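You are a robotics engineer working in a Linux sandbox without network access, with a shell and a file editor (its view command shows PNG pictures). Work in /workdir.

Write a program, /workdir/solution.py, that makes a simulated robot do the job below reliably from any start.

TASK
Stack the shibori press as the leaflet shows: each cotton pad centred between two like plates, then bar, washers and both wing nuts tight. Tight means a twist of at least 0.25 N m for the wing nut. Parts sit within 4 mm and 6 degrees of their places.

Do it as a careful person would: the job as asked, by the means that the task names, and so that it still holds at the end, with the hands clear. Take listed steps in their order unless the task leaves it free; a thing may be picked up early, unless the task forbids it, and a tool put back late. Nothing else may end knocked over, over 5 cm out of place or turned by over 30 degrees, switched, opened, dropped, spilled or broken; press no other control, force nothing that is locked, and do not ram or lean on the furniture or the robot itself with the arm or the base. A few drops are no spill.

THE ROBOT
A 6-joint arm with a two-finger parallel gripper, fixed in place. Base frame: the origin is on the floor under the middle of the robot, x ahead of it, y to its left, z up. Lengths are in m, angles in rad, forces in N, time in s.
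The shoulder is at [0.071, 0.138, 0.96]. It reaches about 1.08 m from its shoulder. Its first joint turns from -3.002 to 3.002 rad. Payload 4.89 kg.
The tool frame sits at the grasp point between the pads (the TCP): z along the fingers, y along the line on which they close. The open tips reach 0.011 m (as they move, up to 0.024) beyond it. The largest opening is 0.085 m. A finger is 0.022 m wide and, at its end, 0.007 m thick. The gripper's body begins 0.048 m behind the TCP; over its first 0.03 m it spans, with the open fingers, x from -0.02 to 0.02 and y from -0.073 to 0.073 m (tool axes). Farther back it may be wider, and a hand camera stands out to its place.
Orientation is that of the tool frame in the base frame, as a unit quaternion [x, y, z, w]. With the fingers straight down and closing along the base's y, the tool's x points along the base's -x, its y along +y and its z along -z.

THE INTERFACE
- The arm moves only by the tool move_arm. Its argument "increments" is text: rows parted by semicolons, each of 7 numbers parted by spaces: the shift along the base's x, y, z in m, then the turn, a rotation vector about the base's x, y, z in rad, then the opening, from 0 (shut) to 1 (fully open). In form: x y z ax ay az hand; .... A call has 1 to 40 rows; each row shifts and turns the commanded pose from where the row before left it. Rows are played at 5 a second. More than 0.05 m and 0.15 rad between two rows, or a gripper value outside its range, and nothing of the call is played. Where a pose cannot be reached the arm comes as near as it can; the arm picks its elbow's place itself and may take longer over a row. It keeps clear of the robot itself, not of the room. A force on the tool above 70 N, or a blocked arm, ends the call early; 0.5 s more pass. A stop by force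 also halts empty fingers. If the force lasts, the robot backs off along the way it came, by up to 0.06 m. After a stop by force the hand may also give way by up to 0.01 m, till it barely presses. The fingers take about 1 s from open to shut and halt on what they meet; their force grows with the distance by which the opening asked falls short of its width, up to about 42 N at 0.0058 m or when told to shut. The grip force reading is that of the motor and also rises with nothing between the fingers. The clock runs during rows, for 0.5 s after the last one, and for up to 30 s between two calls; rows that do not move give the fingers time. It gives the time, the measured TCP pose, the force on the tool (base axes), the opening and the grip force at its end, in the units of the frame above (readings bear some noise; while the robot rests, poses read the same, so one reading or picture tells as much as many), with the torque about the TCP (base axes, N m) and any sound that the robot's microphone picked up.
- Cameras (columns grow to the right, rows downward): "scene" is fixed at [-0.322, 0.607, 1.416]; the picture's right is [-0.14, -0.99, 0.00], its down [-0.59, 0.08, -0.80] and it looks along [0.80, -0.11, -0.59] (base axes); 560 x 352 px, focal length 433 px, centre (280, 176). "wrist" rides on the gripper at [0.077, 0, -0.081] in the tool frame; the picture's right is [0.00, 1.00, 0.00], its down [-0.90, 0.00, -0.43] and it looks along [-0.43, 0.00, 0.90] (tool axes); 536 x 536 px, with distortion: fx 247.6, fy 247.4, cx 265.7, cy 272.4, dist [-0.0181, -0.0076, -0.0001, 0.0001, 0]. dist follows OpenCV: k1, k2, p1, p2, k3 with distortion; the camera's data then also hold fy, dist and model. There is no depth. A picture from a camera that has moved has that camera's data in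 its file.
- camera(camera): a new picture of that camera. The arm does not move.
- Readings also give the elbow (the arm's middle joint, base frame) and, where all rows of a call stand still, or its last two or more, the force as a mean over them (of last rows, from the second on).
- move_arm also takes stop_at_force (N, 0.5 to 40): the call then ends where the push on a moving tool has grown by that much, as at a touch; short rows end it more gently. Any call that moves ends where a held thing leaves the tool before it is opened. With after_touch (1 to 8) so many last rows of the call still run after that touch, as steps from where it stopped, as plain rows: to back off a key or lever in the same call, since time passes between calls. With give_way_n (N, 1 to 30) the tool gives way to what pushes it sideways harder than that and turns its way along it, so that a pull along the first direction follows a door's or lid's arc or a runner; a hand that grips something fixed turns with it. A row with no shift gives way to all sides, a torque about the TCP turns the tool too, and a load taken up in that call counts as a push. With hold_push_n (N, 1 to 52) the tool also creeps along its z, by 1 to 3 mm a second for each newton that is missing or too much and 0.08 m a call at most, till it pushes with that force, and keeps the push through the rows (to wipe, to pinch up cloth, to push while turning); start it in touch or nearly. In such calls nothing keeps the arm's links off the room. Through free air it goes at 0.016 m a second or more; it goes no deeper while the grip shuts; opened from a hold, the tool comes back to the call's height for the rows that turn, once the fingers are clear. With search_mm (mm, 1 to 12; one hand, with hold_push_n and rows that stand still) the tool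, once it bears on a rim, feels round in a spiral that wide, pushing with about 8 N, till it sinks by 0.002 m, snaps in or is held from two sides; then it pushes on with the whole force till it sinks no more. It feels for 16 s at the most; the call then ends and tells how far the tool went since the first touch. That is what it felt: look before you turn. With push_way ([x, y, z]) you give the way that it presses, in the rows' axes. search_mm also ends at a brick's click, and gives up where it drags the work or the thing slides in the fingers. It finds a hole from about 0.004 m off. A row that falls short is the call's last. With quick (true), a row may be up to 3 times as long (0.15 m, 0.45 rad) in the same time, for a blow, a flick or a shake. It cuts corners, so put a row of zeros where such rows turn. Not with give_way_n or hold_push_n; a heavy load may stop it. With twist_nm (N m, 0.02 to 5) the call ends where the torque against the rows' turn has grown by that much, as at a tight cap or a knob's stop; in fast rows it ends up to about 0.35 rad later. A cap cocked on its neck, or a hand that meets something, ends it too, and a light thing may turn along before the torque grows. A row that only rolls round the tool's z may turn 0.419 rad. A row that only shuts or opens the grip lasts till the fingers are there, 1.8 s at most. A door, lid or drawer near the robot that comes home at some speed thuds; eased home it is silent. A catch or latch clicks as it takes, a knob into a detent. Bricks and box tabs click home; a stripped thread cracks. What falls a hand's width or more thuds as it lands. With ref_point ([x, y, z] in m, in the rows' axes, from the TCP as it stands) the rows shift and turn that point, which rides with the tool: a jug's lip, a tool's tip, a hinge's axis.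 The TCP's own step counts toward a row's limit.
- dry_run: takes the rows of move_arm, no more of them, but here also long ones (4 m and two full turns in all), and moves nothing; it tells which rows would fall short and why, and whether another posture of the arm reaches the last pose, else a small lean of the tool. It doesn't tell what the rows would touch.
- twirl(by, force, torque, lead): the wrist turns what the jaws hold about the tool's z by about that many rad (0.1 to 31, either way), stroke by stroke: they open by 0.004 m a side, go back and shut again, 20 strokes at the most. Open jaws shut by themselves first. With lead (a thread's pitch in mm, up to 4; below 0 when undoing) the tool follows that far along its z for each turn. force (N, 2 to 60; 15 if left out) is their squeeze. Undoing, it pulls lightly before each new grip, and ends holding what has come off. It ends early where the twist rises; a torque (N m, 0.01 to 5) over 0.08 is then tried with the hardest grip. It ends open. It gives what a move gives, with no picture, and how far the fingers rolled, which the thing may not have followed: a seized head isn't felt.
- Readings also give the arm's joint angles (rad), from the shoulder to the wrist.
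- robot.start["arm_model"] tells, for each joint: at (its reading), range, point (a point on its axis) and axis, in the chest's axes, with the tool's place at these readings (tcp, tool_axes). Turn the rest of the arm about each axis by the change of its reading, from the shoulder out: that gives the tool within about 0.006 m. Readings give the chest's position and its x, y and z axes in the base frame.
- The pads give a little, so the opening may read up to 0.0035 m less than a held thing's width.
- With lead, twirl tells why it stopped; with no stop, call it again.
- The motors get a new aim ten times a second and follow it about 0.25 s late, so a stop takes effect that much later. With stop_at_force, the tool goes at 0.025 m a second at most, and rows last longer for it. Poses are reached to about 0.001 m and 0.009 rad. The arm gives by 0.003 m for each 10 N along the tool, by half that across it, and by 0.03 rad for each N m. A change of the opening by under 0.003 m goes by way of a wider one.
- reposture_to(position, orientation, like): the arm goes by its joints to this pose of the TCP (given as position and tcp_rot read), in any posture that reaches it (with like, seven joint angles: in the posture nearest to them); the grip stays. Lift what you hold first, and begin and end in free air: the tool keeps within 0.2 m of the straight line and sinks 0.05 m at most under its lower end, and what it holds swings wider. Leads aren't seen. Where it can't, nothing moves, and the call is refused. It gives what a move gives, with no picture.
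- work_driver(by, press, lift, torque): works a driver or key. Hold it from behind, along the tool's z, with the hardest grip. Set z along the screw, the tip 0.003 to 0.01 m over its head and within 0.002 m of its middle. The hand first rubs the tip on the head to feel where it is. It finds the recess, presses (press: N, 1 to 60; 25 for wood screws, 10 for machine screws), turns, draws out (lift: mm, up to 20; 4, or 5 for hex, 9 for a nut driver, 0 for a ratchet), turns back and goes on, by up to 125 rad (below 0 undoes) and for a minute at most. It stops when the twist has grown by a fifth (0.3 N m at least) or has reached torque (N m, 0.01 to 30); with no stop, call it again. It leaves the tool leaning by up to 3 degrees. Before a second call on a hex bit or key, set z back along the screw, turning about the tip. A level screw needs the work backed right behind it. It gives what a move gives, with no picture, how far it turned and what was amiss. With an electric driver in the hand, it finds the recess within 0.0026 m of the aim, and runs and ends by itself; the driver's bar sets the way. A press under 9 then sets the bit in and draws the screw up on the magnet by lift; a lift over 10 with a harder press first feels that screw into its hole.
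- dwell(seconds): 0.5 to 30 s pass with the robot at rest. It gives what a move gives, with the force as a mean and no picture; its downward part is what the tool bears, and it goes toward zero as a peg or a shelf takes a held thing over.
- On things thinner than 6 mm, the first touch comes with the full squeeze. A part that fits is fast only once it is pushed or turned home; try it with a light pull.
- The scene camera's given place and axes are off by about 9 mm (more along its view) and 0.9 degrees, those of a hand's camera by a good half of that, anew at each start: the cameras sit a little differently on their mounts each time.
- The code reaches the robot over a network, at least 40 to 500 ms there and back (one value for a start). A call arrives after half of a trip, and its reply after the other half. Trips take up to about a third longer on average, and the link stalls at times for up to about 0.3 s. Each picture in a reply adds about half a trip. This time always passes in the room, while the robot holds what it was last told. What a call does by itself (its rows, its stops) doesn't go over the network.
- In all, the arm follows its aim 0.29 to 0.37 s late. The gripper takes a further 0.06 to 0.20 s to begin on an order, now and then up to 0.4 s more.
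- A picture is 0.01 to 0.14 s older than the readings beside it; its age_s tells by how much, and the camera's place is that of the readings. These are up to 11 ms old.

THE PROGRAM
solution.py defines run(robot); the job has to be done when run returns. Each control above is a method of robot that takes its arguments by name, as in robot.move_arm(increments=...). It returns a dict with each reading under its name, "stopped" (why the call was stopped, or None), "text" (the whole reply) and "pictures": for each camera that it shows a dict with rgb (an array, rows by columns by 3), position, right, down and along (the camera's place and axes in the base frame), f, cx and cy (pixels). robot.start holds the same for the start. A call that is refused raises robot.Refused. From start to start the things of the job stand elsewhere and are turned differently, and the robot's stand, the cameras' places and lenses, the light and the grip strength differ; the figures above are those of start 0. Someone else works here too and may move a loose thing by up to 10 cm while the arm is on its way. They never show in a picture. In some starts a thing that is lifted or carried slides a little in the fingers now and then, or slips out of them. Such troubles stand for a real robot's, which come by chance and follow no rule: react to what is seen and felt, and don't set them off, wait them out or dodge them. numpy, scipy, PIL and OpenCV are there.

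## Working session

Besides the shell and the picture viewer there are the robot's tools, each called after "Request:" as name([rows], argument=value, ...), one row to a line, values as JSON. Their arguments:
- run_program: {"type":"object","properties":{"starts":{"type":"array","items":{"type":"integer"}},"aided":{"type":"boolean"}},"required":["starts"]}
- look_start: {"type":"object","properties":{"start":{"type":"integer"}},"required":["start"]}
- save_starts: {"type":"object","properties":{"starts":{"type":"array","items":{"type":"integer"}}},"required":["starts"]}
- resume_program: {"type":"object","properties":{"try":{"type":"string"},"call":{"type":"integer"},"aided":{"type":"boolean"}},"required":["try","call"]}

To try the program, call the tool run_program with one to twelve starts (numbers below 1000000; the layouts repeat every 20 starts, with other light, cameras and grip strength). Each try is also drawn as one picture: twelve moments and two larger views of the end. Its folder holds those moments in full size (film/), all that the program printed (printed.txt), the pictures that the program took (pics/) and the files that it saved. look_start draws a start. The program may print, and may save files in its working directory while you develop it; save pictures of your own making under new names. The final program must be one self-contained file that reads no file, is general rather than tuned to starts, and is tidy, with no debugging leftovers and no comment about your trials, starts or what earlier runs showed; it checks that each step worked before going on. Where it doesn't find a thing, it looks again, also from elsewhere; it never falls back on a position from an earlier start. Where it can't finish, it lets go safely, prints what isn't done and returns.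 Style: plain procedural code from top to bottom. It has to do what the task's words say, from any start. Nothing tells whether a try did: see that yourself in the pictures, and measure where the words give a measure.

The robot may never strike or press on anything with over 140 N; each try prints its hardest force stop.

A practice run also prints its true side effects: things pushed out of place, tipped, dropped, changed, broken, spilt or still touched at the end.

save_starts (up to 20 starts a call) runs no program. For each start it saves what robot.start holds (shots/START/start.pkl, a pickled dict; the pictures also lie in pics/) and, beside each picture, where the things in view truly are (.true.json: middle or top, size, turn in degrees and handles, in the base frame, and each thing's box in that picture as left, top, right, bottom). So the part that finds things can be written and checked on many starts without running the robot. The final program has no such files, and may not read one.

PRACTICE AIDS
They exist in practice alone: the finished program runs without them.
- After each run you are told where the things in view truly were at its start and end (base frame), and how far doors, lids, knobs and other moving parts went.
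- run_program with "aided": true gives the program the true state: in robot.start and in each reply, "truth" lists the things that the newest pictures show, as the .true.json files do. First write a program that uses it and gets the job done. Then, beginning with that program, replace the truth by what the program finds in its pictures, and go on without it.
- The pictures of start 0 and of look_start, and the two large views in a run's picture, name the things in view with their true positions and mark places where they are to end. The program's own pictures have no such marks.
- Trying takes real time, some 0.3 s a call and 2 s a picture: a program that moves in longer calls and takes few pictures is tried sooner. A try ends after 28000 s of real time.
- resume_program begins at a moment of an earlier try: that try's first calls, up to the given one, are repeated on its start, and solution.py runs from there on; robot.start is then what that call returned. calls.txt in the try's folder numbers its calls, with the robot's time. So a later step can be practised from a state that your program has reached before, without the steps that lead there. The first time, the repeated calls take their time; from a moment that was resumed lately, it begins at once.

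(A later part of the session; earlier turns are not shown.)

Request:
run_program(starts=[0,1,2,5,7,10,12,13,14,19], aided=true)

```text
start 0: the program ran to its end; ended at 116 s after 56 calls; force stops 0; side effects: none; picture: runs/011_start0/film.png
truly, at the start (base frame, m): press base middle [0.599, 0.61, 0.824], turned 142.0 degrees; red diamond plate middle [0.359, 0.691, 0.762], turned -45.0 degrees; pleated cotton pad middle [0.696, 0.197, 0.756], turned -135.0 degrees; red diamond plate middle [0.596, 0.306, 0.762], turned -45.0 degrees; yellow round plate middle [0.433, 0.765, 0.762], turned -45.0 degrees; pleated cotton pad middle [0.78, 0.28, 0.756], turned -135.0 degrees; yellow round plate middle [0.744, 0.454, 0.762], turned -45.0 degrees; green square plate middle [0.285, 0.617, 0.762], turned -45.0 degrees; pleated cotton pad middle [0.864, 0.382, 0.756], turned -136.0 degrees; green square plate middle [0.67, 0.38, 0.762], turned -45.0 degrees; clamp bar middle [0.447, 0.468, 0.756], turned -45.0 degrees; steel washer middle [0.179, 0.716, 0.759], turned 135.0 degrees; steel washer middle [0.228, 0.765, 0.759], turned 135.0 degrees; wing nut middle [0.295, 0.818, 0.759], turned -129.0 degrees; wing nut middle [0.331, 0.868, 0.759], turned 135.0 degrees
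truly, at the end (base frame, m): press base middle [0.599, 0.61, 0.824], turned 142.0 degrees; red diamond plate middle [0.359, 0.691, 0.762], turned -45.0 degrees; pleated cotton pad middle [0.696, 0.197, 0.756], turned -135.0 degrees; red diamond plate middle [0.596, 0.306, 0.762], turned -45.0 degrees; yellow round plate middle [0.433, 0.765, 0.762], turned -45.0 degrees; pleated cotton pad middle [0.78, 0.28, 0.756], turned -135.0 degrees; yellow round plate middle [0.744, 0.454, 0.762], turned -45.0 degrees; green square plate middle [0.285, 0.617, 0.762], turned -45.0 degrees; pleated cotton pad middle [0.864, 0.382, 0.756], turned -136.0 degrees; green square plate middle [0.67, 0.38, 0.762], turned -45.0 degrees; clamp bar middle [0.447, 0.468, 0.756], turned -45.0 degrees; steel washer middle [0.179, 0.716, 0.759], turned 135.0 degrees; steel washer middle [0.228, 0.765, 0.759], turned 135.0 degrees; wing nut middle [0.295, 0.818, 0.759], turned -129.0 degrees; wing nut middle [0.331, 0.868, 0.759], turned 135.0 degrees; bandana middle [0.987, 0.337, 0.765], its own corners [[0.986, 0.307, 0.741], [0.883, 0.307, 0.747], [1.012, 0.292, 0.765], [1.078, 0.419, 0.741]], 17% lying open
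{'pivot': array([ 0.06  , -0.0001,  0.96  ]), 'stretch': np.float64(0.8130000197791104), 'side': np.float64(0.13405368), 'hand': np.float64(0.24204382), 'knuckle': np.float64(0.09999848658658984)}
   nudge [0.6 0.2 0.9] -> [-0.5 -0.8  0.8] [0.7, 1.225, 0.0, 0.164, 1.388, 1.569, -0.201]
   nudge [-0.5 -0.8  0.8] -> [0.8 0.3 0.7] [0.7, 1.206, 0.0, 0.202, 1.407, 1.569, -0.201]
   nudge [0.8 0.3 0.7] -> [-0.6  0.   0.7] [0.7, 1.215, 0.0, 0.183, 1.396, 1.569, -0.201]
   nudge [-0.6  0.   0.7] -> [ 0.7 -0.2  0.4] [0.7, 1.208, 0.0, 0.197, 1.403, 1.569, -0.201]
   nudge [ 0.7 -0.2  0.4] -> [-0.4  0.1  0.6] [0.7, 1.215, 0.0, 0.183, 1.398, 1.569, -0.201]
   nudge [-0.5  0.2  0.4] -> [0.4 0.2 0.1] [0.7, 1.272, 0.0, 0.066, 1.337, 1.569, -0.202]
   nudge [0.4 0.2 0.1] -> [-0.6  0.4  0.4] [0.698, 1.281, 0.0, 0.051, 1.33, 1.569, -0.202]
   nudge [-0.6  0.4  0.4] -> [ 0.3 -0.1  0.1] [0.7, 1.274, 0.0, 0.063, 1.335, 1.569, -0.201]
   nudge [ 0.3 -0.1  0.1] -> [ 0.3 -0.1  0. ] [0.7, 1.274, 0.0, 0.063, 1.335, 1.569, -0.201]
   nudge [ 0.3 -0.1  0. ] -> [-0.3  0.1  0.2] [0.698, 1.283, 0.0, 0.045, 1.326, 1.569, -0.202]

start 1: the program ran to its end; ended at 104 s after 51 calls; force stops 0; side effects: none; picture: runs/011_start1/film.png
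truly, at the start (base frame, m): press base middle [0.526, 0.32, 0.824], turned -102.0 degrees; red diamond plate middle [0.324, 0.444, 0.762], turned -45.0 degrees; pleated cotton pad middle [0.661, -0.051, 0.756], turned -135.0 degrees; red diamond plate middle [0.56, 0.058, 0.762], turned -45.0 degrees; yellow round plate middle [0.398, 0.518, 0.762], turned -45.0 degrees; pleated cotton pad middle [0.744, 0.033, 0.756], turned -135.0 degrees; yellow round plate middle [0.709, 0.207, 0.762], turned -45.0 degrees; green square plate middle [0.249, 0.369, 0.762], turned -45.0 degrees; pleated cotton pad middle [0.828, 0.116, 0.756], turned -135.0 degrees; green square plate middle [0.635, 0.133, 0.762], turned -45.0 degrees; clamp bar middle [0.412, 0.221, 0.756], turned -45.0 degrees; steel washer middle [0.143, 0.468, 0.759], turned 135.0 degrees; steel washer middle [0.193, 0.518, 0.759], turned 135.0 degrees; wing nut middle [0.246, 0.571, 0.759], turned 135.0 degrees; wing nut middle [0.295, 0.62, 0.759], turned 135.0 degrees; press board middle [0.484, 0.293, 0.751], turned -45.0 degrees
truly, at the end (base frame, m): press base middle [0.526, 0.32, 0.824], turned -102.0 degrees; red diamond plate middle [0.324, 0.444, 0.762], turned -45.0 degrees; pleated cotton pad middle [0.661, -0.051, 0.756], turned -135.0 degrees; red diamond plate middle [0.56, 0.058, 0.762], turned -45.0 degrees; yellow round plate middle [0.398, 0.518, 0.762], turned -45.0 degrees; pleated cotton pad middle [0.744, 0.033, 0.756], turned -135.0 degrees; yellow round plate middle [0.709, 0.207, 0.762], turned -45.0 degrees; green square plate middle [0.249, 0.369, 0.762], turned -45.0 degrees; pleated cotton pad middle [0.828, 0.116, 0.756], turned -135.0 degrees; green square plate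 middle [0.635, 0.133, 0.762], turned -45.0 degrees; clamp bar middle [0.412, 0.221, 0.756], turned -45.0 degrees; steel washer middle [0.143, 0.468, 0.759], turned 135.0 degrees; steel washer middle [0.193, 0.518, 0.759], turned 135.0 degrees; wing nut middle [0.246, 0.571, 0.759], turned 135.0 degrees; wing nut middle [0.295, 0.62, 0.759], turned 135.0 degrees; bandana middle [0.952, 0.089, 0.765], its own corners [[0.951, 0.06, 0.741], [0.848, 0.06, 0.747], [0.977, 0.044, 0.765], [1.043, 0.171, 0.741]], 17% lying open
{'pivot': array([0.0602, 0.0002, 0.96  ]), 'stretch': np.float64(0.8130249526622182), 'side': np.float64(0.1340275), 'hand': np.float64(0.24194702), 'knuckle': np.float64(0.09994577334430156)}
   nudge [ 0.3  0.2 -0.3] -> [ 0.2 -0.5  0. ] [0.293, 0.391, 0.0, 1.649, 2.037, 1.566, 0.504]
   nudge [ 0.2 -0.5  0. ] -> [ 0.3 -0.5  0. ] [0.295, 0.389, 0.0, 1.655, 2.047, 1.571, 0.506]
   nudge [ 0.3 -0.5  0. ] -> [ 0.5  0.2 -0.2] [0.293, 0.387, 0.0, 1.658, 2.047, 1.571, 0.504]
   nudge [ 0.5  0.2 -0.2] -> [-0.3 -0.3 -0.8] [0.293, 0.389, 0.0, 1.653, 2.044, 1.571, 0.504]
   nudge [-0.3 -0.3 -0.8] -> [-0.1  0.9 -1.1] [0.291, 0.386, 0.0, 1.656, 2.046, 1.571, 0.503]

start 2: the program ran to its end; ended at 101 s after 50 calls; force stops 0; side effects: none; picture: runs/011_start2/film.png
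truly, at the start (base frame, m): press base middle [0.573, 0.525, 0.824], turned -11.0 degrees; red diamond plate middle [0.359, 0.62, 0.762], turned -45.0 degrees; pleated cotton pad middle [0.696, 0.126, 0.756], turned -135.0 degrees; red diamond plate middle [0.596, 0.235, 0.762], turned -45.0 degrees; yellow round plate middle [0.433, 0.695, 0.762], turned -45.0 degrees; pleated cotton pad middle [0.78, 0.21, 0.756], turned -135.0 degrees; yellow round plate middle [0.744, 0.384, 0.762], turned -45.0 degrees; green square plate middle [0.285, 0.546, 0.762], turned -45.0 degrees; pleated cotton pad middle [0.863, 0.293, 0.756], turned -135.0 degrees; green square plate middle [0.67, 0.309, 0.762], turned -45.0 degrees; clamp bar middle [0.427, 0.424, 0.756], turned 163.0 degrees; steel washer middle [0.179, 0.645, 0.759], turned 135.0 degrees; steel washer middle [0.228, 0.695, 0.759], turned 135.0 degrees; wing nut middle [0.281, 0.748, 0.759], turned 135.0 degrees; wing nut middle [0.331, 0.797, 0.759], turned 135.0 degrees
truly, at the end (base frame, m): press base middle [0.573, 0.525, 0.824], turned -11.0 degrees; red diamond plate middle [0.359, 0.62, 0.762], turned -45.0 degrees; pleated cotton pad middle [0.696, 0.126, 0.756], turned -135.0 degrees; red diamond plate middle [0.596, 0.235, 0.762], turned -45.0 degrees; yellow round plate middle [0.433, 0.695, 0.762], turned -45.0 degrees; pleated cotton pad middle [0.78, 0.21, 0.756], turned -135.0 degrees; yellow round plate middle [0.744, 0.384, 0.762], turned -45.0 degrees; green square plate middle [0.285, 0.546, 0.762], turned -45.0 degrees; pleated cotton pad middle [0.863, 0.293, 0.756], turned -135.0 degrees; green square plate middle [0.67, 0.309, 0.762], turned -45.0 degrees; clamp bar middle [0.427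, 0.424, 0.756], turned 163.0 degrees; steel washer middle [0.179, 0.645, 0.759], turned 135.0 degrees; steel washer middle [0.228, 0.695, 0.759], turned 135.0 degrees; wing nut middle [0.281, 0.748, 0.759], turned 135.0 degrees; wing nut middle [0.331, 0.797, 0.759], turned 135.0 degrees; bandana middle [0.987, 0.266, 0.765], its own corners [[0.986, 0.236, 0.741], [0.883, 0.236, 0.747], [1.012, 0.221, 0.765], [1.078, 0.348, 0.741]], 17% lying open
{'pivot': array([0.06  , 0.0001, 0.9602]), 'stretch': np.float64(0.8130760784454392), 'side': np.float64(0.13401146), 'hand': np.float64(0.2421199), 'knuckle': np.float64(0.09997328027357114)}
   nudge [ 0.4 -0.6  0. ] -> [ 0.4 -0.6 -0.2] [0.681, 0.81, 0.0, 0.963, 1.772, 1.578, -0.691]
   nudge [ 0.4 -0.6 -0.2] -> [-0.1  0.3 -0.3] [0.679, 0.808, 0.0, 0.965, 1.772, 1.576, -0.693]
   nudge [-0.1  0.3 -0.3] -> [-0.1  0.2  0. ] [0.679, 0.808, 0.0, 0.965, 1.772, 1.576, -0.693]
   nudge [-0.7 -0.7 -0.1] -> [ 0.3  0.  -0.2] [0.679, 0.817, 0.0, 0.949, 1.765, 1.576, -0.693]

start 5: the program ran to its end; ended at 108 s after 52 calls; force stops 0; side effects: none; picture: runs/011_start5/film.png
truly, at the start (base frame, m): press base middle [0.502, 0.539, 0.824], turned -60.0 degrees; red diamond plate middle [0.288, 0.62, 0.762], turned -45.0 degrees; pleated cotton pad middle [0.625, 0.126, 0.756], turned -135.0 degrees; red diamond plate middle [0.525, 0.235, 0.762], turned -45.0 degrees; yellow round plate middle [0.362, 0.695, 0.762], turned -45.0 degrees; pleated cotton pad middle [0.709, 0.21, 0.756], turned -135.0 degrees; yellow round plate middle [0.674, 0.384, 0.762], turned -45.0 degrees; green square plate middle [0.214, 0.546, 0.762], turned -45.0 degrees; pleated cotton pad middle [0.792, 0.293, 0.756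], turned -135.0 degrees; green square plate middle [0.599, 0.309, 0.762], turned -45.0 degrees; clamp bar middle [0.356, 0.438, 0.756], turned 87.0 degrees; steel washer middle [0.108, 0.645, 0.759], turned 135.0 degrees; steel washer middle [0.157, 0.695, 0.759], turned 135.0 degrees; wing nut middle [0.21, 0.748, 0.759], turned 135.0 degrees; wing nut middle [0.254, 0.777, 0.759], turned -140.0 degrees; press board middle [0.449, 0.47, 0.751], turned -45.0 degrees
truly, at the end (base frame, m): press base middle [0.502, 0.539, 0.824], turned -60.0 degrees; pleated cotton pad middle [0.625, 0.126, 0.756], turned -135.0 degrees; red diamond plate middle [0.525, 0.235, 0.762], turned -45.0 degrees; pleated cotton pad middle [0.709, 0.21, 0.756], turned -135.0 degrees; yellow round plate middle [0.674, 0.384, 0.762], turned -45.0 degrees; green square plate middle [0.214, 0.546, 0.762], turned -45.0 degrees; pleated cotton pad middle [0.792, 0.293, 0.756], turned -135.0 degrees; green square plate middle [0.599, 0.309, 0.762], turned -45.0 degrees; clamp bar middle [0.356, 0.438, 0.756], turned 87.0 degrees; bandana middle [0.916, 0.266, 0.765], its own corners [[0.916, 0.236, 0.741], [0.813, 0.236, 0.747], [0.942, 0.221, 0.765], [1.007, 0.348, 0.741]], 17% lying open; shibori press leaflet middle [0.728, 0.61, 0.873], turned -46.0 degrees; press board middle [0.449, 0.47, 0.751], turned -45.0 degrees
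{'pivot': array([ 0.0601, -0.0001,  0.9599]), 'stretch': np.float64(0.8129667917711717), 'side': np.float64(0.13397354), 'hand': np.float64(0.24209075), 'knuckle': np.float64(0.10006167823217935)}
   nudge [ 0.1 -0.4 -0.1] -> [0.1 0.2 0.8] [0.672, 0.731, 0.0, 1.101, 1.827, 1.571, 0.147]
   nudge [-0.2  0.3  0. ] -> [-0.2 -0.6  0. ] [0.672, 0.744, 0.0, 1.082, 1.82, 1.571, 0.147]
   nudge [-0.2 -0.6  0. ] -> [-0.2  0.4  0.1] [0.672, 0.74, 0.0, 1.086, 1.822, 1.571, 0.147]
   nudge [-0.2  0.4  0.1] -> [1.  0.3 0.1] [0.672, 0.738, 0.0, 1.089, 1.822, 1.571, 0.147]
   nudge [1.  0.3 0.1] -> [-0.1 -0.8 -0.8] [0.672, 0.742, 0.0, 1.08, 1.819, 1.571, 0.147]
   nudge [-0.1 -0.8 -0.8] -> [-0.1  0.2 -0.2] [0.672, 0.74, 0.0, 1.086, 1.822, 1.571, 0.147]

start 7: the program ran to its end; ended at 123 s after 56 calls; force stops 0; side effects: none; picture: runs/011_start7/film.png
truly, at the start (base frame, m): press base middle [0.457, 0.478, 0.824], turned -49.0 degrees; red diamond plate middle [0.253, 0.585, 0.762], turned -45.0 degrees; pleated cotton pad middle [0.59, 0.091, 0.756], turned -135.0 degrees; red diamond plate middle [0.49, 0.2, 0.762], turned -45.0 degrees; yellow round plate middle [0.327, 0.659, 0.762], turned -45.0 degrees; pleated cotton pad middle [0.692, 0.18, 0.756], turned 131.0 degrees; yellow round plate middle [0.638, 0.348, 0.762], turned -45.0 degrees; green square plate middle [0.179, 0.511, 0.762], turned -45.0 degrees; pleated cotton pad middle [0.757, 0.258, 0.756], turned -135.0 degrees; green square plate middle [0.564, 0.274, 0.762], turned -45.0 degrees; clamp bar middle [0.341, 0.362, 0.756], turned -45.0 degrees; steel washer middle [0.072, 0.61, 0.759], turned 135.0 degrees; steel washer middle [0.122, 0.659, 0.759], turned 135.0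 degrees; wing nut middle [0.175, 0.712, 0.759], turned 135.0 degrees; wing nut middle [0.225, 0.762, 0.759], turned 135.0 degrees; press board middle [0.414, 0.435, 0.751], turned -45.0 degrees
truly, at the end (base frame, m): press base middle [0.457, 0.478, 0.824], turned -49.0 degrees; red diamond plate middle [0.253, 0.585, 0.762], turned -45.0 degrees; pleated cotton pad middle [0.59, 0.091, 0.756], turned -135.0 degrees; red diamond plate middle [0.49, 0.2, 0.762], turned -45.0 degrees; yellow round plate middle [0.327, 0.659, 0.762], turned -45.0 degrees; pleated cotton pad middle [0.692, 0.18, 0.756], turned 131.0 degrees; yellow round plate middle [0.638, 0.348, 0.762], turned -45.0 degrees; green square plate middle [0.179, 0.511, 0.762], turned -45.0 degrees; pleated cotton pad middle [0.757, 0.258, 0.756], turned -135.0 degrees; green square plate middle [0.564, 0.274, 0.762], turned -45.0 degrees; clamp bar middle [0.341, 0.362, 0.756], turned -45.0 degrees; steel washer middle [0.072, 0.61, 0.759], turned 135.0 degrees; steel washer middle [0.122, 0.659, 0.759], turned 135.0 degrees; wing nut middle [0.175, 0.712, 0.759], turned 135.0 degrees; wing nut middle [0.225, 0.762, 0.759], turned 135.0 degrees; bandana middle [0.881, 0.231, 0.765], its own corners [[0.88, 0.201, 0.741], [0.777, 0.201, 0.747], [0.906, 0.186, 0.765], [0.972, 0.313, 0.741]], 17% lying open
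{'pivot': array([0.0599, 0.    , 0.9598]), 'stretch': np.float64(0.8131086210090379), 'side': np.float64(0.13400523), 'hand': np.float64(0.24204408), 'knuckle': np.float64(0.10009499598074625)}
   nudge [-0.2  0.6 -0.2] -> [-0.2 -0.3 -0.1] [0.668, 0.557, 0.0, 1.398, 1.958, 1.573, -0.051]
   nudge [-0.2 -0.3 -0.1] -> [-0.2 -0.3 -0.1] [0.668, 0.557, 0.0, 1.398, 1.958, 1.573, -0.051]
   nudge [-0.2 -0.3 -0.1] -> [ 0.1  0.7 -0.3] [0.668, 0.555, 0.0, 1.401, 1.958, 1.573, -0.051]
   nudge [ 0.1  0.7 -0.3] -> [ 0.2  0.7 -0.2] [0.668, 0.555, 0.0, 1.401, 1.958, 1.573, -0.051]
   nudge [ 0.2  0.7 -0.2] -> [ 0.1  0.7 -0.2] [0.668, 0.555, 0.0, 1.401, 1.958, 1.573, -0.051]
   nudge [-0.2 -0.7 -0.3] -> [-0.2 -0.7 -0.3] [0.668, 0.564, 0.0, 1.386, 1.953, 1.573, -0.051]
   nudge [-0.2 -0.7 -0.3] -> [-0.2  0.5 -0.2] [0.667, 0.562, 0.0, 1.389, 1.953, 1.573, -0.052]
   nudge [-0.2  0.5 -0.2] -> [-0.2  0.5 -0.1] [0.667, 0.562, 0.0, 1.389, 1.953, 1.573, -0.052]
   nudge [-0.2  0.5 -0.1] -> [-0.3 -0.6 -0.3] [0.668, 0.564, 0.0, 1.386, 1.953, 1.573, -0.051]
   nudge [-0.3 -0.6 -0.3] -> [-0.3 -0.6 -0.3] [0.667, 0.567, 0.0, 1.379, 1.941, 1.567, -0.052]

start 10: the program ran to its end; ended at 104 s after 46 calls; force stops 0; side effects: none; picture: runs/011_start10/film.png
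truly, at the start (base frame, m): press base middle [0.577, 0.591, 0.824], turned 151.0 degrees; red diamond plate middle [0.359, 0.691, 0.762], turned -45.0 degrees; pleated cotton pad middle [0.696, 0.197, 0.756], turned -135.0 degrees; red diamond plate middle [0.596, 0.306, 0.762], turned -45.0 degrees; yellow round plate middle [0.433, 0.765, 0.762], turned -45.0 degrees; pleated cotton pad middle [0.78, 0.28, 0.756], turned -135.0 degrees; yellow round plate middle [0.744, 0.454, 0.762], turned -45.0 degrees; green square plate middle [0.285, 0.617, 0.762], turned -45.0 degrees; pleated cotton pad middle [0.863, 0.364, 0.756], turned -135.0 degrees; green square plate middle [0.67, 0.38, 0.762], turned -45.0 degrees; clamp bar middle [0.447, 0.468, 0.756], turned -45.0 degrees; steel washer middle [0.179, 0.716, 0.759], turned 135.0 degrees; steel washer middle [0.228, 0.765, 0.759], turned 135.0 degrees; wing nut middle [0.281, 0.818, 0.759], turned 135.0 degrees; wing nut middle [0.32, 0.862, 0.759], turned -102.0 degrees
truly, at the end (base frame, m): press base middle [0.577, 0.591, 0.824], turned 151.0 degrees; red diamond plate middle [0.359, 0.691, 0.762], turned -45.0 degrees; pleated cotton pad middle [0.696, 0.197, 0.756], turned -135.0 degrees; red diamond plate middle [0.596, 0.306, 0.762], turned -45.0 degrees; yellow round plate middle [0.433, 0.765, 0.762], turned -45.0 degrees; pleated cotton pad middle [0.78, 0.28, 0.756], turned -135.0 degrees; yellow round plate middle [0.744, 0.454, 0.762], turned -45.0 degrees; green square plate middle [0.285, 0.617, 0.762], turned -45.0 degrees; pleated cotton pad middle [0.863, 0.364, 0.756], turned -135.0 degrees; green square plate middle [0.67, 0.38, 0.762], turned -45.0 degrees; clamp bar middle [0.447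, 0.468, 0.756], turned -45.0 degrees; steel washer middle [0.179, 0.716, 0.759], turned 135.0 degrees; steel washer middle [0.228, 0.765, 0.759], turned 135.0 degrees; wing nut middle [0.281, 0.818, 0.759], turned 135.0 degrees; wing nut middle [0.32, 0.862, 0.759], turned -102.0 degrees; bandana middle [0.987, 0.337, 0.765], its own corners [[0.986, 0.307, 0.741], [0.883, 0.307, 0.747], [1.012, 0.292, 0.765], [1.078, 0.419, 0.741]], 17% lying open
{'pivot': array([0.0602, 0.    , 0.9598]), 'stretch': np.float64(0.8130611962447505), 'side': np.float64(0.13403598), 'hand': np.float64(0.24208570999999998), 'knuckle': np.float64(0.09998347497232982)}

start 12: the program ran to its end; ended at 113 s after 51 calls; force stops 0; side effects: none; picture: runs/011_start12/film.png
truly, at the start (base frame, m): press base middle [0.579, 0.412, 0.824], turned 137.0 degrees; red diamond plate middle [0.394, 0.514, 0.762], turned -45.0 degrees; pleated cotton pad middle [0.732, 0.02, 0.756], turned -135.0 degrees; red diamond plate middle [0.631, 0.129, 0.762], turned -45.0 degrees; yellow round plate middle [0.468, 0.589, 0.762], turned -45.0 degrees; pleated cotton pad middle [0.815, 0.104, 0.756], turned -135.0 degrees; yellow round plate middle [0.78, 0.278, 0.762], turned -45.0 degrees; green square plate middle [0.32, 0.44, 0.762], turned -45.0 degrees; pleated cotton pad middle [0.898, 0.187, 0.756], turned -135.0 degrees; green square plate middle [0.705, 0.203, 0.762], turned -45.0 degrees; clamp bar middle [0.483, 0.292, 0.756], turned -45.0 degrees; steel washer middle [0.214, 0.539, 0.759], turned 135.0 degrees; steel washer middle [0.263, 0.589, 0.759], turned 135.0 degrees; wing nut middle [0.316, 0.642, 0.759], turned 135.0 degrees; wing nut middle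 [0.366, 0.691, 0.759], turned 135.0 degrees
truly, at the end (base frame, m): press base middle [0.579, 0.412, 0.824], turned 137.0 degrees; red diamond plate middle [0.394, 0.514, 0.762], turned -45.0 degrees; pleated cotton pad middle [0.732, 0.02, 0.756], turned -135.0 degrees; red diamond plate middle [0.631, 0.129, 0.762], turned -45.0 degrees; pleated cotton pad middle [0.815, 0.104, 0.756], turned -135.0 degrees; yellow round plate middle [0.78, 0.278, 0.762], turned -45.0 degrees; green square plate middle [0.32, 0.44, 0.762], turned -45.0 degrees; pleated cotton pad middle [0.898, 0.187, 0.756], turned -135.0 degrees; green square plate middle [0.705, 0.203, 0.762], turned -45.0 degrees; clamp bar middle [0.483, 0.292, 0.756], turned -45.0 degrees; bandana middle [1.023, 0.16, 0.765], its own corners [[1.022, 0.13, 0.741], [0.919, 0.13, 0.747], [1.048, 0.115, 0.765], [1.113, 0.242, 0.741]], 17% lying open; shibori press leaflet middle [0.763, 0.573, 0.873], turned -44.0 degrees; press board middle [0.555, 0.364, 0.751], turned -45.0 degrees
{'pivot': array([0.0602, 0.    , 0.9601]), 'stretch': np.float64(0.8130993258568951), 'side': np.float64(0.13403697999999997), 'hand': np.float64(0.24209999999999998), 'knuckle': np.float64(0.09996259300358311)}
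   nudge [ 0.1  0.4 -0.1] -> [ 0.5 -0.5  0.1] [0.508, 0.661, 0.0, 1.22, 1.88, 1.569, -0.307]
   nudge [ 0.5 -0.5  0.1] -> [0.2 0.5 0. ] [0.506, 0.66, 0.0, 1.222, 1.88, 1.569, -0.309]
   nudge [0.2 0.5 0. ] -> [ 0.   0.3 -0.9] [0.506, 0.66, 0.0, 1.222, 1.878, 1.569, -0.309]
   nudge [ 0.   0.3 -0.9] -> [ 0.   0.3 -0.8] [0.506, 0.66, 0.0, 1.222, 1.878, 1.569, -0.309]
   nudge [ 0.   0.3 -0.8] -> [ 0.4 -0.8 -0.7] [0.508, 0.66, 0.0, 1.218, 1.876, 1.569, -0.307]

start 13: the program ran to its end; ended at 110 s after 51 calls; force stops 0; side effects: none; picture: runs/011_start13/film.png
truly, at the start (base frame, m): press base middle [0.48, 0.571, 0.824], turned -45.0 degrees; red diamond plate middle [0.289, 0.691, 0.762], turned -45.0 degrees; pleated cotton pad middle [0.626, 0.197, 0.756], turned -135.0 degrees; red diamond plate middle [0.525, 0.306, 0.762], turned -45.0 degrees; yellow round plate middle [0.363, 0.765, 0.762], turned -45.0 degrees; pleated cotton pad middle [0.709, 0.28, 0.756], turned -135.0 degrees; yellow round plate middle [0.674, 0.454, 0.762], turned -45.0 degrees; green square plate middle [0.214, 0.617, 0.762], turned -45.0 degrees; pleated cotton pad middle [0.793, 0.363, 0.756], turned -135.0 degrees; green square plate middle [0.6, 0.38, 0.762], turned -45.0 degrees; clamp bar middle [0.377, 0.468, 0.756], turned -45.0 degrees; steel washer middle [0.109, 0.716, 0.759], turned 135.0 degrees; steel washer middle [0.158, 0.766, 0.759], turned 135.0 degrees; wing nut middle [0.221, 0.802, 0.759], turned -42.0 degrees; wing nut middle [0.261, 0.868, 0.759], turned 135.0 degrees
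truly, at the end (base frame, m): press base middle [0.48, 0.571, 0.824], turned -45.0 degrees; red diamond plate middle [0.289, 0.691, 0.762], turned -45.0 degrees; pleated cotton pad middle [0.626, 0.197, 0.756], turned -135.0 degrees; red diamond plate middle [0.525, 0.306, 0.762], turned -45.0 degrees; yellow round plate middle [0.363, 0.765, 0.762], turned -45.0 degrees; pleated cotton pad middle [0.709, 0.28, 0.756], turned -135.0 degrees; yellow round plate middle [0.674, 0.454, 0.762], turned -45.0 degrees; green square plate middle [0.214, 0.617, 0.762], turned -45.0 degrees; pleated cotton pad middle [0.793, 0.363, 0.756], turned -135.0 degrees; green square plate middle [0.6, 0.38, 0.762], turned -45.0 degrees; clamp bar middle [0.377, 0.468, 0.756], turned -45.0 degrees; steel washer middle [0.109, 0.716, 0.759], turned 135.0 degrees; steel washer middle [0.158, 0.766, 0.759], turned 135.0 degrees; wing nut middle [0.221, 0.802, 0.759], turned -42.0 degrees; wing nut middle [0.261, 0.868, 0.759], turned 135.0 degrees; bandana middle [0.916, 0.337, 0.765], its own corners [[0.916, 0.307, 0.741], [0.813, 0.307, 0.747], [0.942, 0.292, 0.765], [1.007, 0.419, 0.741]], 17% lying open
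{'pivot': array([0.0599, 0.0001, 0.9599]), 'stretch': np.float64(0.8130211494911415), 'side': np.float64(0.13401126), 'hand': np.float64(0.24208158999999999), 'knuckle': np.float64(0.1000156348447726)}
   nudge [0.5 0.  0.9] -> [ 0.5 -0.1  0.8] [0.749, 0.77, 0.0, 1.031, 1.803, 1.569, -0.033]
   nudge [ 0.5 -0.1  0.8] -> [-0.5  1.3 -0.2] [0.749, 0.766, 0.0, 1.038, 1.812, 1.576, -0.033]
   nudge [-0.5  1.3 -0.2] -> [ 0.6 -0.9 -0.2] [0.75, 0.764, 0.0, 1.042, 1.82, 1.569, -0.031]
   nudge [ 0.6 -0.9 -0.2] -> [-0.7  0.1 -0.5] [0.75, 0.768, 0.0, 1.035, 1.81, 1.576, -0.031]
   nudge [-0.7  0.1 -0.5] -> [-0.6  0.1 -0.5] [0.75, 0.768, 0.0, 1.035, 1.81, 1.576, -0.031]

start 14: the program ran to its end; ended at 122 s after 56 calls; force stops 0; side effects: none; picture: runs/011_start14/film.png
truly, at the start (base frame, m): press base middle [0.522, 0.362, 0.824], turned 47.0 degrees; red diamond plate middle [0.288, 0.479, 0.762], turned -45.0 degrees; pleated cotton pad middle [0.625, -0.015, 0.756], turned -135.0 degrees; red diamond plate middle [0.525, 0.094, 0.762], turned -45.0 degrees; yellow round plate middle [0.362, 0.553, 0.762], turned -45.0 degrees; pleated cotton pad middle [0.709, 0.068, 0.756], turned -135.0 degrees; yellow round plate middle [0.674, 0.242, 0.762], turned -45.0 degrees; green square plate middle [0.214, 0.405, 0.762], turned -45.0 degrees; pleated cotton pad middle [0.792, 0.152, 0.756], turned -135.0 degrees; green square plate middle [0.599, 0.168, 0.762], turned -45.0 degrees; clamp bar middle [0.366, 0.267, 0.756], turned -22.0 degrees; steel washer middle [0.108, 0.504, 0.759], turned 135.0 degrees; steel washer middle [0.157, 0.553, 0.759], turned 135.0 degrees; wing nut middle [0.21, 0.606, 0.759], turned 135.0 degrees; wing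 nut middle [0.276, 0.668, 0.759], turned -132.0 degrees; press board middle [0.449, 0.329, 0.751], turned -45.0 degrees
truly, at the end (base frame, m): press base middle [0.522, 0.362, 0.824], turned 47.0 degrees; pleated cotton pad middle [0.625, -0.015, 0.756], turned -135.0 degrees; red diamond plate middle [0.525, 0.094, 0.762], turned -45.0 degrees; pleated cotton pad middle [0.709, 0.068, 0.756], turned -135.0 degrees; yellow round plate middle [0.674, 0.242, 0.762], turned -45.0 degrees; green square plate middle [0.214, 0.405, 0.762], turned -45.0 degrees; pleated cotton pad middle [0.792, 0.152, 0.756], turned -135.0 degrees; green square plate middle [0.599, 0.168, 0.762], turned -45.0 degrees; clamp bar middle [0.366, 0.267, 0.756], turned -22.0 degrees; bandana middle [0.916, 0.124, 0.765], its own corners [[0.916, 0.095, 0.741], [0.813, 0.095, 0.747], [0.942, 0.08, 0.765], [1.007, 0.206, 0.741]], 17% lying open; shibori press leaflet middle [0.652, 0.532, 0.873], turned -45.0 degrees; press board middle [0.449, 0.329, 0.751], turned -45.0 degrees
{'pivot': array([ 0.0599, -0.0001,  0.96  ]), 'stretch': np.float64(0.812971787381357), 'side': np.float64(0.13405374000000003), 'hand': np.float64(0.24200744), 'knuckle': np.float64(0.09996999384946668)}
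   nudge [ 0.2  0.8 -0.3] -> [ 0.4 -0.5 -0.2] [0.314, 0.353, 0.0, 1.707, 2.056, 1.566, 1.072]
   nudge [ 0.4 -0.5 -0.2] -> [ 0.4 -0.5 -0.2] [0.314, 0.353, 0.0, 1.707, 2.056, 1.566, 1.072]
   nudge [ 0.4 -0.5 -0.2] -> [-0.8  0.4 -0.3] [0.312, 0.354, 0.0, 1.705, 2.056, 1.566, 1.068]
   nudge [-0.8  0.4 -0.3] -> [ 0.5 -0.3 -0.2] [0.314, 0.353, 0.0, 1.707, 2.056, 1.566, 1.072]
   nudge [ 0.5 -0.3 -0.2] -> [0.2 0.4 0. ] [0.312, 0.351, 0.0, 1.707, 2.058, 1.566, 1.07]
   nudge [ 0.4 -0.3 -0.4] -> [ 0.4 -0.2 -0.4] [0.316, 0.36, 0.0, 1.696, 2.054, 1.566, 1.072]
   nudge [ 0.4 -0.2 -0.4] -> [-0.8  0.9 -1.1] [0.314, 0.356, 0.0, 1.702, 2.063, 1.567, 1.07]
   nudge [-0.8  0.9 -1.1] -> [ 0.5 -0.2 -0.9] [0.316, 0.354, 0.0, 1.703, 2.065, 1.567, 1.072]
   nudge [ 0.5 -0.2 -0.9] -> [-0.6 -0.2 -1. ] [0.316, 0.358, 0.0, 1.7, 2.063, 1.567, 1.072]
   nudge [-0.6 -0.2 -1. ] -> [ 0.3 -0.1 -0.9] [0.316, 0.358, 0.0, 1.695, 2.051, 1.566, 1.072]

start 19: the program ran to its end; ended at 115 s after 47 calls; force stops 0; side effects: none; picture: runs/011_start19/film.png
truly, at the start (base frame, m): press base middle [0.544, 0.496, 0.824], turned -44.0 degrees; red diamond plate middle [0.351, 0.614, 0.762], turned -44.0 degrees; pleated cotton pad middle [0.695, 0.124, 0.756], turned -134.0 degrees; red diamond plate middle [0.593, 0.232, 0.762], turned -44.0 degrees; yellow round plate middle [0.425, 0.689, 0.762], turned -44.0 degrees; pleated cotton pad middle [0.777, 0.209, 0.756], turned -134.0 degrees; yellow round plate middle [0.74, 0.382, 0.762], turned -44.0 degrees; green square plate middle [0.278, 0.539, 0.762], turned -44.0 degrees; pleated cotton pad middle [0.86, 0.293, 0.756], turned -134.0 degrees; green square plate middle [0.666, 0.307, 0.762], turned -44.0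 degrees; clamp bar middle [0.453, 0.382, 0.756], turned -6.0 degrees; steel washer middle [0.171, 0.637, 0.759], turned 136.0 degrees; steel washer middle [0.22, 0.687, 0.759], turned 136.0 degrees; wing nut middle [0.282, 0.73, 0.759], turned 46.0 degrees; wing nut middle [0.321, 0.791, 0.759], turned 136.0 degrees; press board middle [0.514, 0.466, 0.751], turned -44.0 degrees
truly, at the end (base frame, m): press base middle [0.544, 0.496, 0.824], turned -44.0 degrees; red diamond plate middle [0.351, 0.614, 0.762], turned -44.0 degrees; pleated cotton pad middle [0.695, 0.124, 0.756], turned -134.0 degrees; red diamond plate middle [0.593, 0.232, 0.762], turned -44.0 degrees; yellow round plate middle [0.425, 0.689, 0.762], turned -44.0 degrees; pleated cotton pad middle [0.777, 0.209, 0.756], turned -134.0 degrees; yellow round plate middle [0.74, 0.382, 0.762], turned -44.0 degrees; green square plate middle [0.278, 0.539, 0.762], turned -44.0 degrees; pleated cotton pad middle [0.86, 0.293, 0.756], turned -134.0 degrees; green square plate middle [0.666, 0.307, 0.762], turned -44.0 degrees; clamp bar middle [0.453, 0.382, 0.756], turned -6.0 degrees; steel washer middle [0.171, 0.637, 0.759], turned 136.0 degrees; steel washer middle [0.22, 0.687, 0.759], turned 136.0 degrees; wing nut middle [0.282, 0.73, 0.759], turned 46.0 degrees; wing nut middle [0.321, 0.791, 0.759], turned 136.0 degrees; bandana middle [0.987, 0.266, 0.765], its own corners [[0.986, 0.236, 0.741], [0.883, 0.236, 0.747], [1.012, 0.221, 0.765], [1.078, 0.348, 0.741]], 17% lying open
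{'pivot': array([0.0597, 0.    , 0.9601]), 'stretch': np.float64(0.8129439001466978), 'side': np.float64(0.13403918999999997), 'hand': np.float64(0.24210000000000004), 'knuckle': np.float64(0.10004359049934185)}
   nudge [0.4 0.6 0.8] -> [ 0.  -0.3  0.1] [0.625, 0.733, 0.0, 1.098, 1.827, 1.573, -0.18]
```

```bash
cd /workdir; ls runs
```

```text
002_start1
003_start3
004_start3
005_start3
006_start3
007_start3
008_start3
009_start3
010_start3
011_start0
011_start1
011_start10
011_start12
011_start13
011_start14
011_start19
011_start2
011_start5
011_start7
```

```bash
cd /workdir; python3 -c "
import cv2,numpy as np,pickle
for s,f in ((10,'a'),):
    o=pickle.load(open(f'runs/011_start{s}/set.pkl','rb'))['views']
    ims=[cv2.resize(x['pic']['rgb'][::-1,::-1,::-1],(335,335),interpolation=cv2.INTER_AREA) for x in o]; ims+=[ims[0]*0]*6
    cv2.imwrite(f'dev/{f}.png',np.vstack([np.hstack(ims[i*6:i*6+6]) for i in range(4)]))
ims=[]
for s in (0,1,2,5,7,10,12,13,14,19):
    o=pickle.load(open(f'runs/011_start{s}/set.pkl','rb'))['views']
    p=o[0]['pic']; print(s,p['f'],p['fy'],p['cx'],p['cy'],p['dist'],p['rgb'].shape,np.round(o[0]['R'].T@(p['position']-o[0]['p']),4), np.round(o[0]['R'].T@p['along'],3))
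    ims.append(cv2.resize(p['rgb'],(536,536))[::-1,::-1,::-1][150:430])
ims+=[ims[0]*0]*2
cv2.imwrite('dev/b.png',np.vstack([np.hstack(ims[i*3:i*3+3]) for i in range(4)]))
"
```

```text
0 247.6 247.4 265.7 272.4 [-0.0181 -0.0076 -0.0001  0.0001  0.    ] (536, 536, 3) [ 0.0769 -0.0006 -0.0817] [-0.429  0.001  0.903]
1 247.6 247.4 265.7 272.4 [-0.0181 -0.0076 -0.0001  0.0001  0.    ] (536, 536, 3) [ 0.0767  0.0004 -0.0819] [-0.43   0.     0.903]
2 247.6 247.4 265.7 272.4 [-0.0181 -0.0076 -0.0001  0.0001  0.    ] (536, 536, 3) [ 0.0771 -0.     -0.0819] [-0.43  -0.002  0.903]
5 247.6 247.4 265.7 272.4 [-0.0181 -0.0076 -0.0001  0.0001  0.    ] (536, 536, 3) [ 0.0765 -0.0002 -0.0818] [-0.43  -0.001  0.903]
7 247.6 247.4 265.7 272.4 [-0.0181 -0.0076 -0.0001  0.0001  0.    ] (536, 536, 3) [ 0.077   0.0003 -0.0818] [-0.43  -0.001  0.903]
10 247.6 247.4 265.7 272.4 [-0.0181 -0.0076 -0.0001  0.0001  0.    ] (536, 536, 3) [ 0.0765  0.0002 -0.0819] [-0.432 -0.002  0.902]
12 247.6 247.4 265.7 272.4 [-0.0181 -0.0076 -0.0001  0.0001  0.    ] (536, 536, 3) [ 0.0775  0.0002 -0.0819] [-0.43  -0.002  0.903]
13 247.6 247.4 265.7 272.4 [-0.0181 -0.0076 -0.0001  0.0001  0.    ] (536, 536, 3) [ 0.0766  0.0004 -0.0818] [-0.431 -0.001  0.902]
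14 247.6 247.4 265.7 272.4 [-0.0181 -0.0076 -0.0001  0.0001  0.    ] (536, 536, 3) [ 0.0772  0.0003 -0.0816] [-0.428  0.001  0.904]
19 247.6 247.4 265.7 272.4 [-0.0181 -0.0076 -0.0001  0.0001  0.    ] (536, 536, 3) [ 0.0766  0.0004 -0.0819] [-0.431  0.001  0.903]
```

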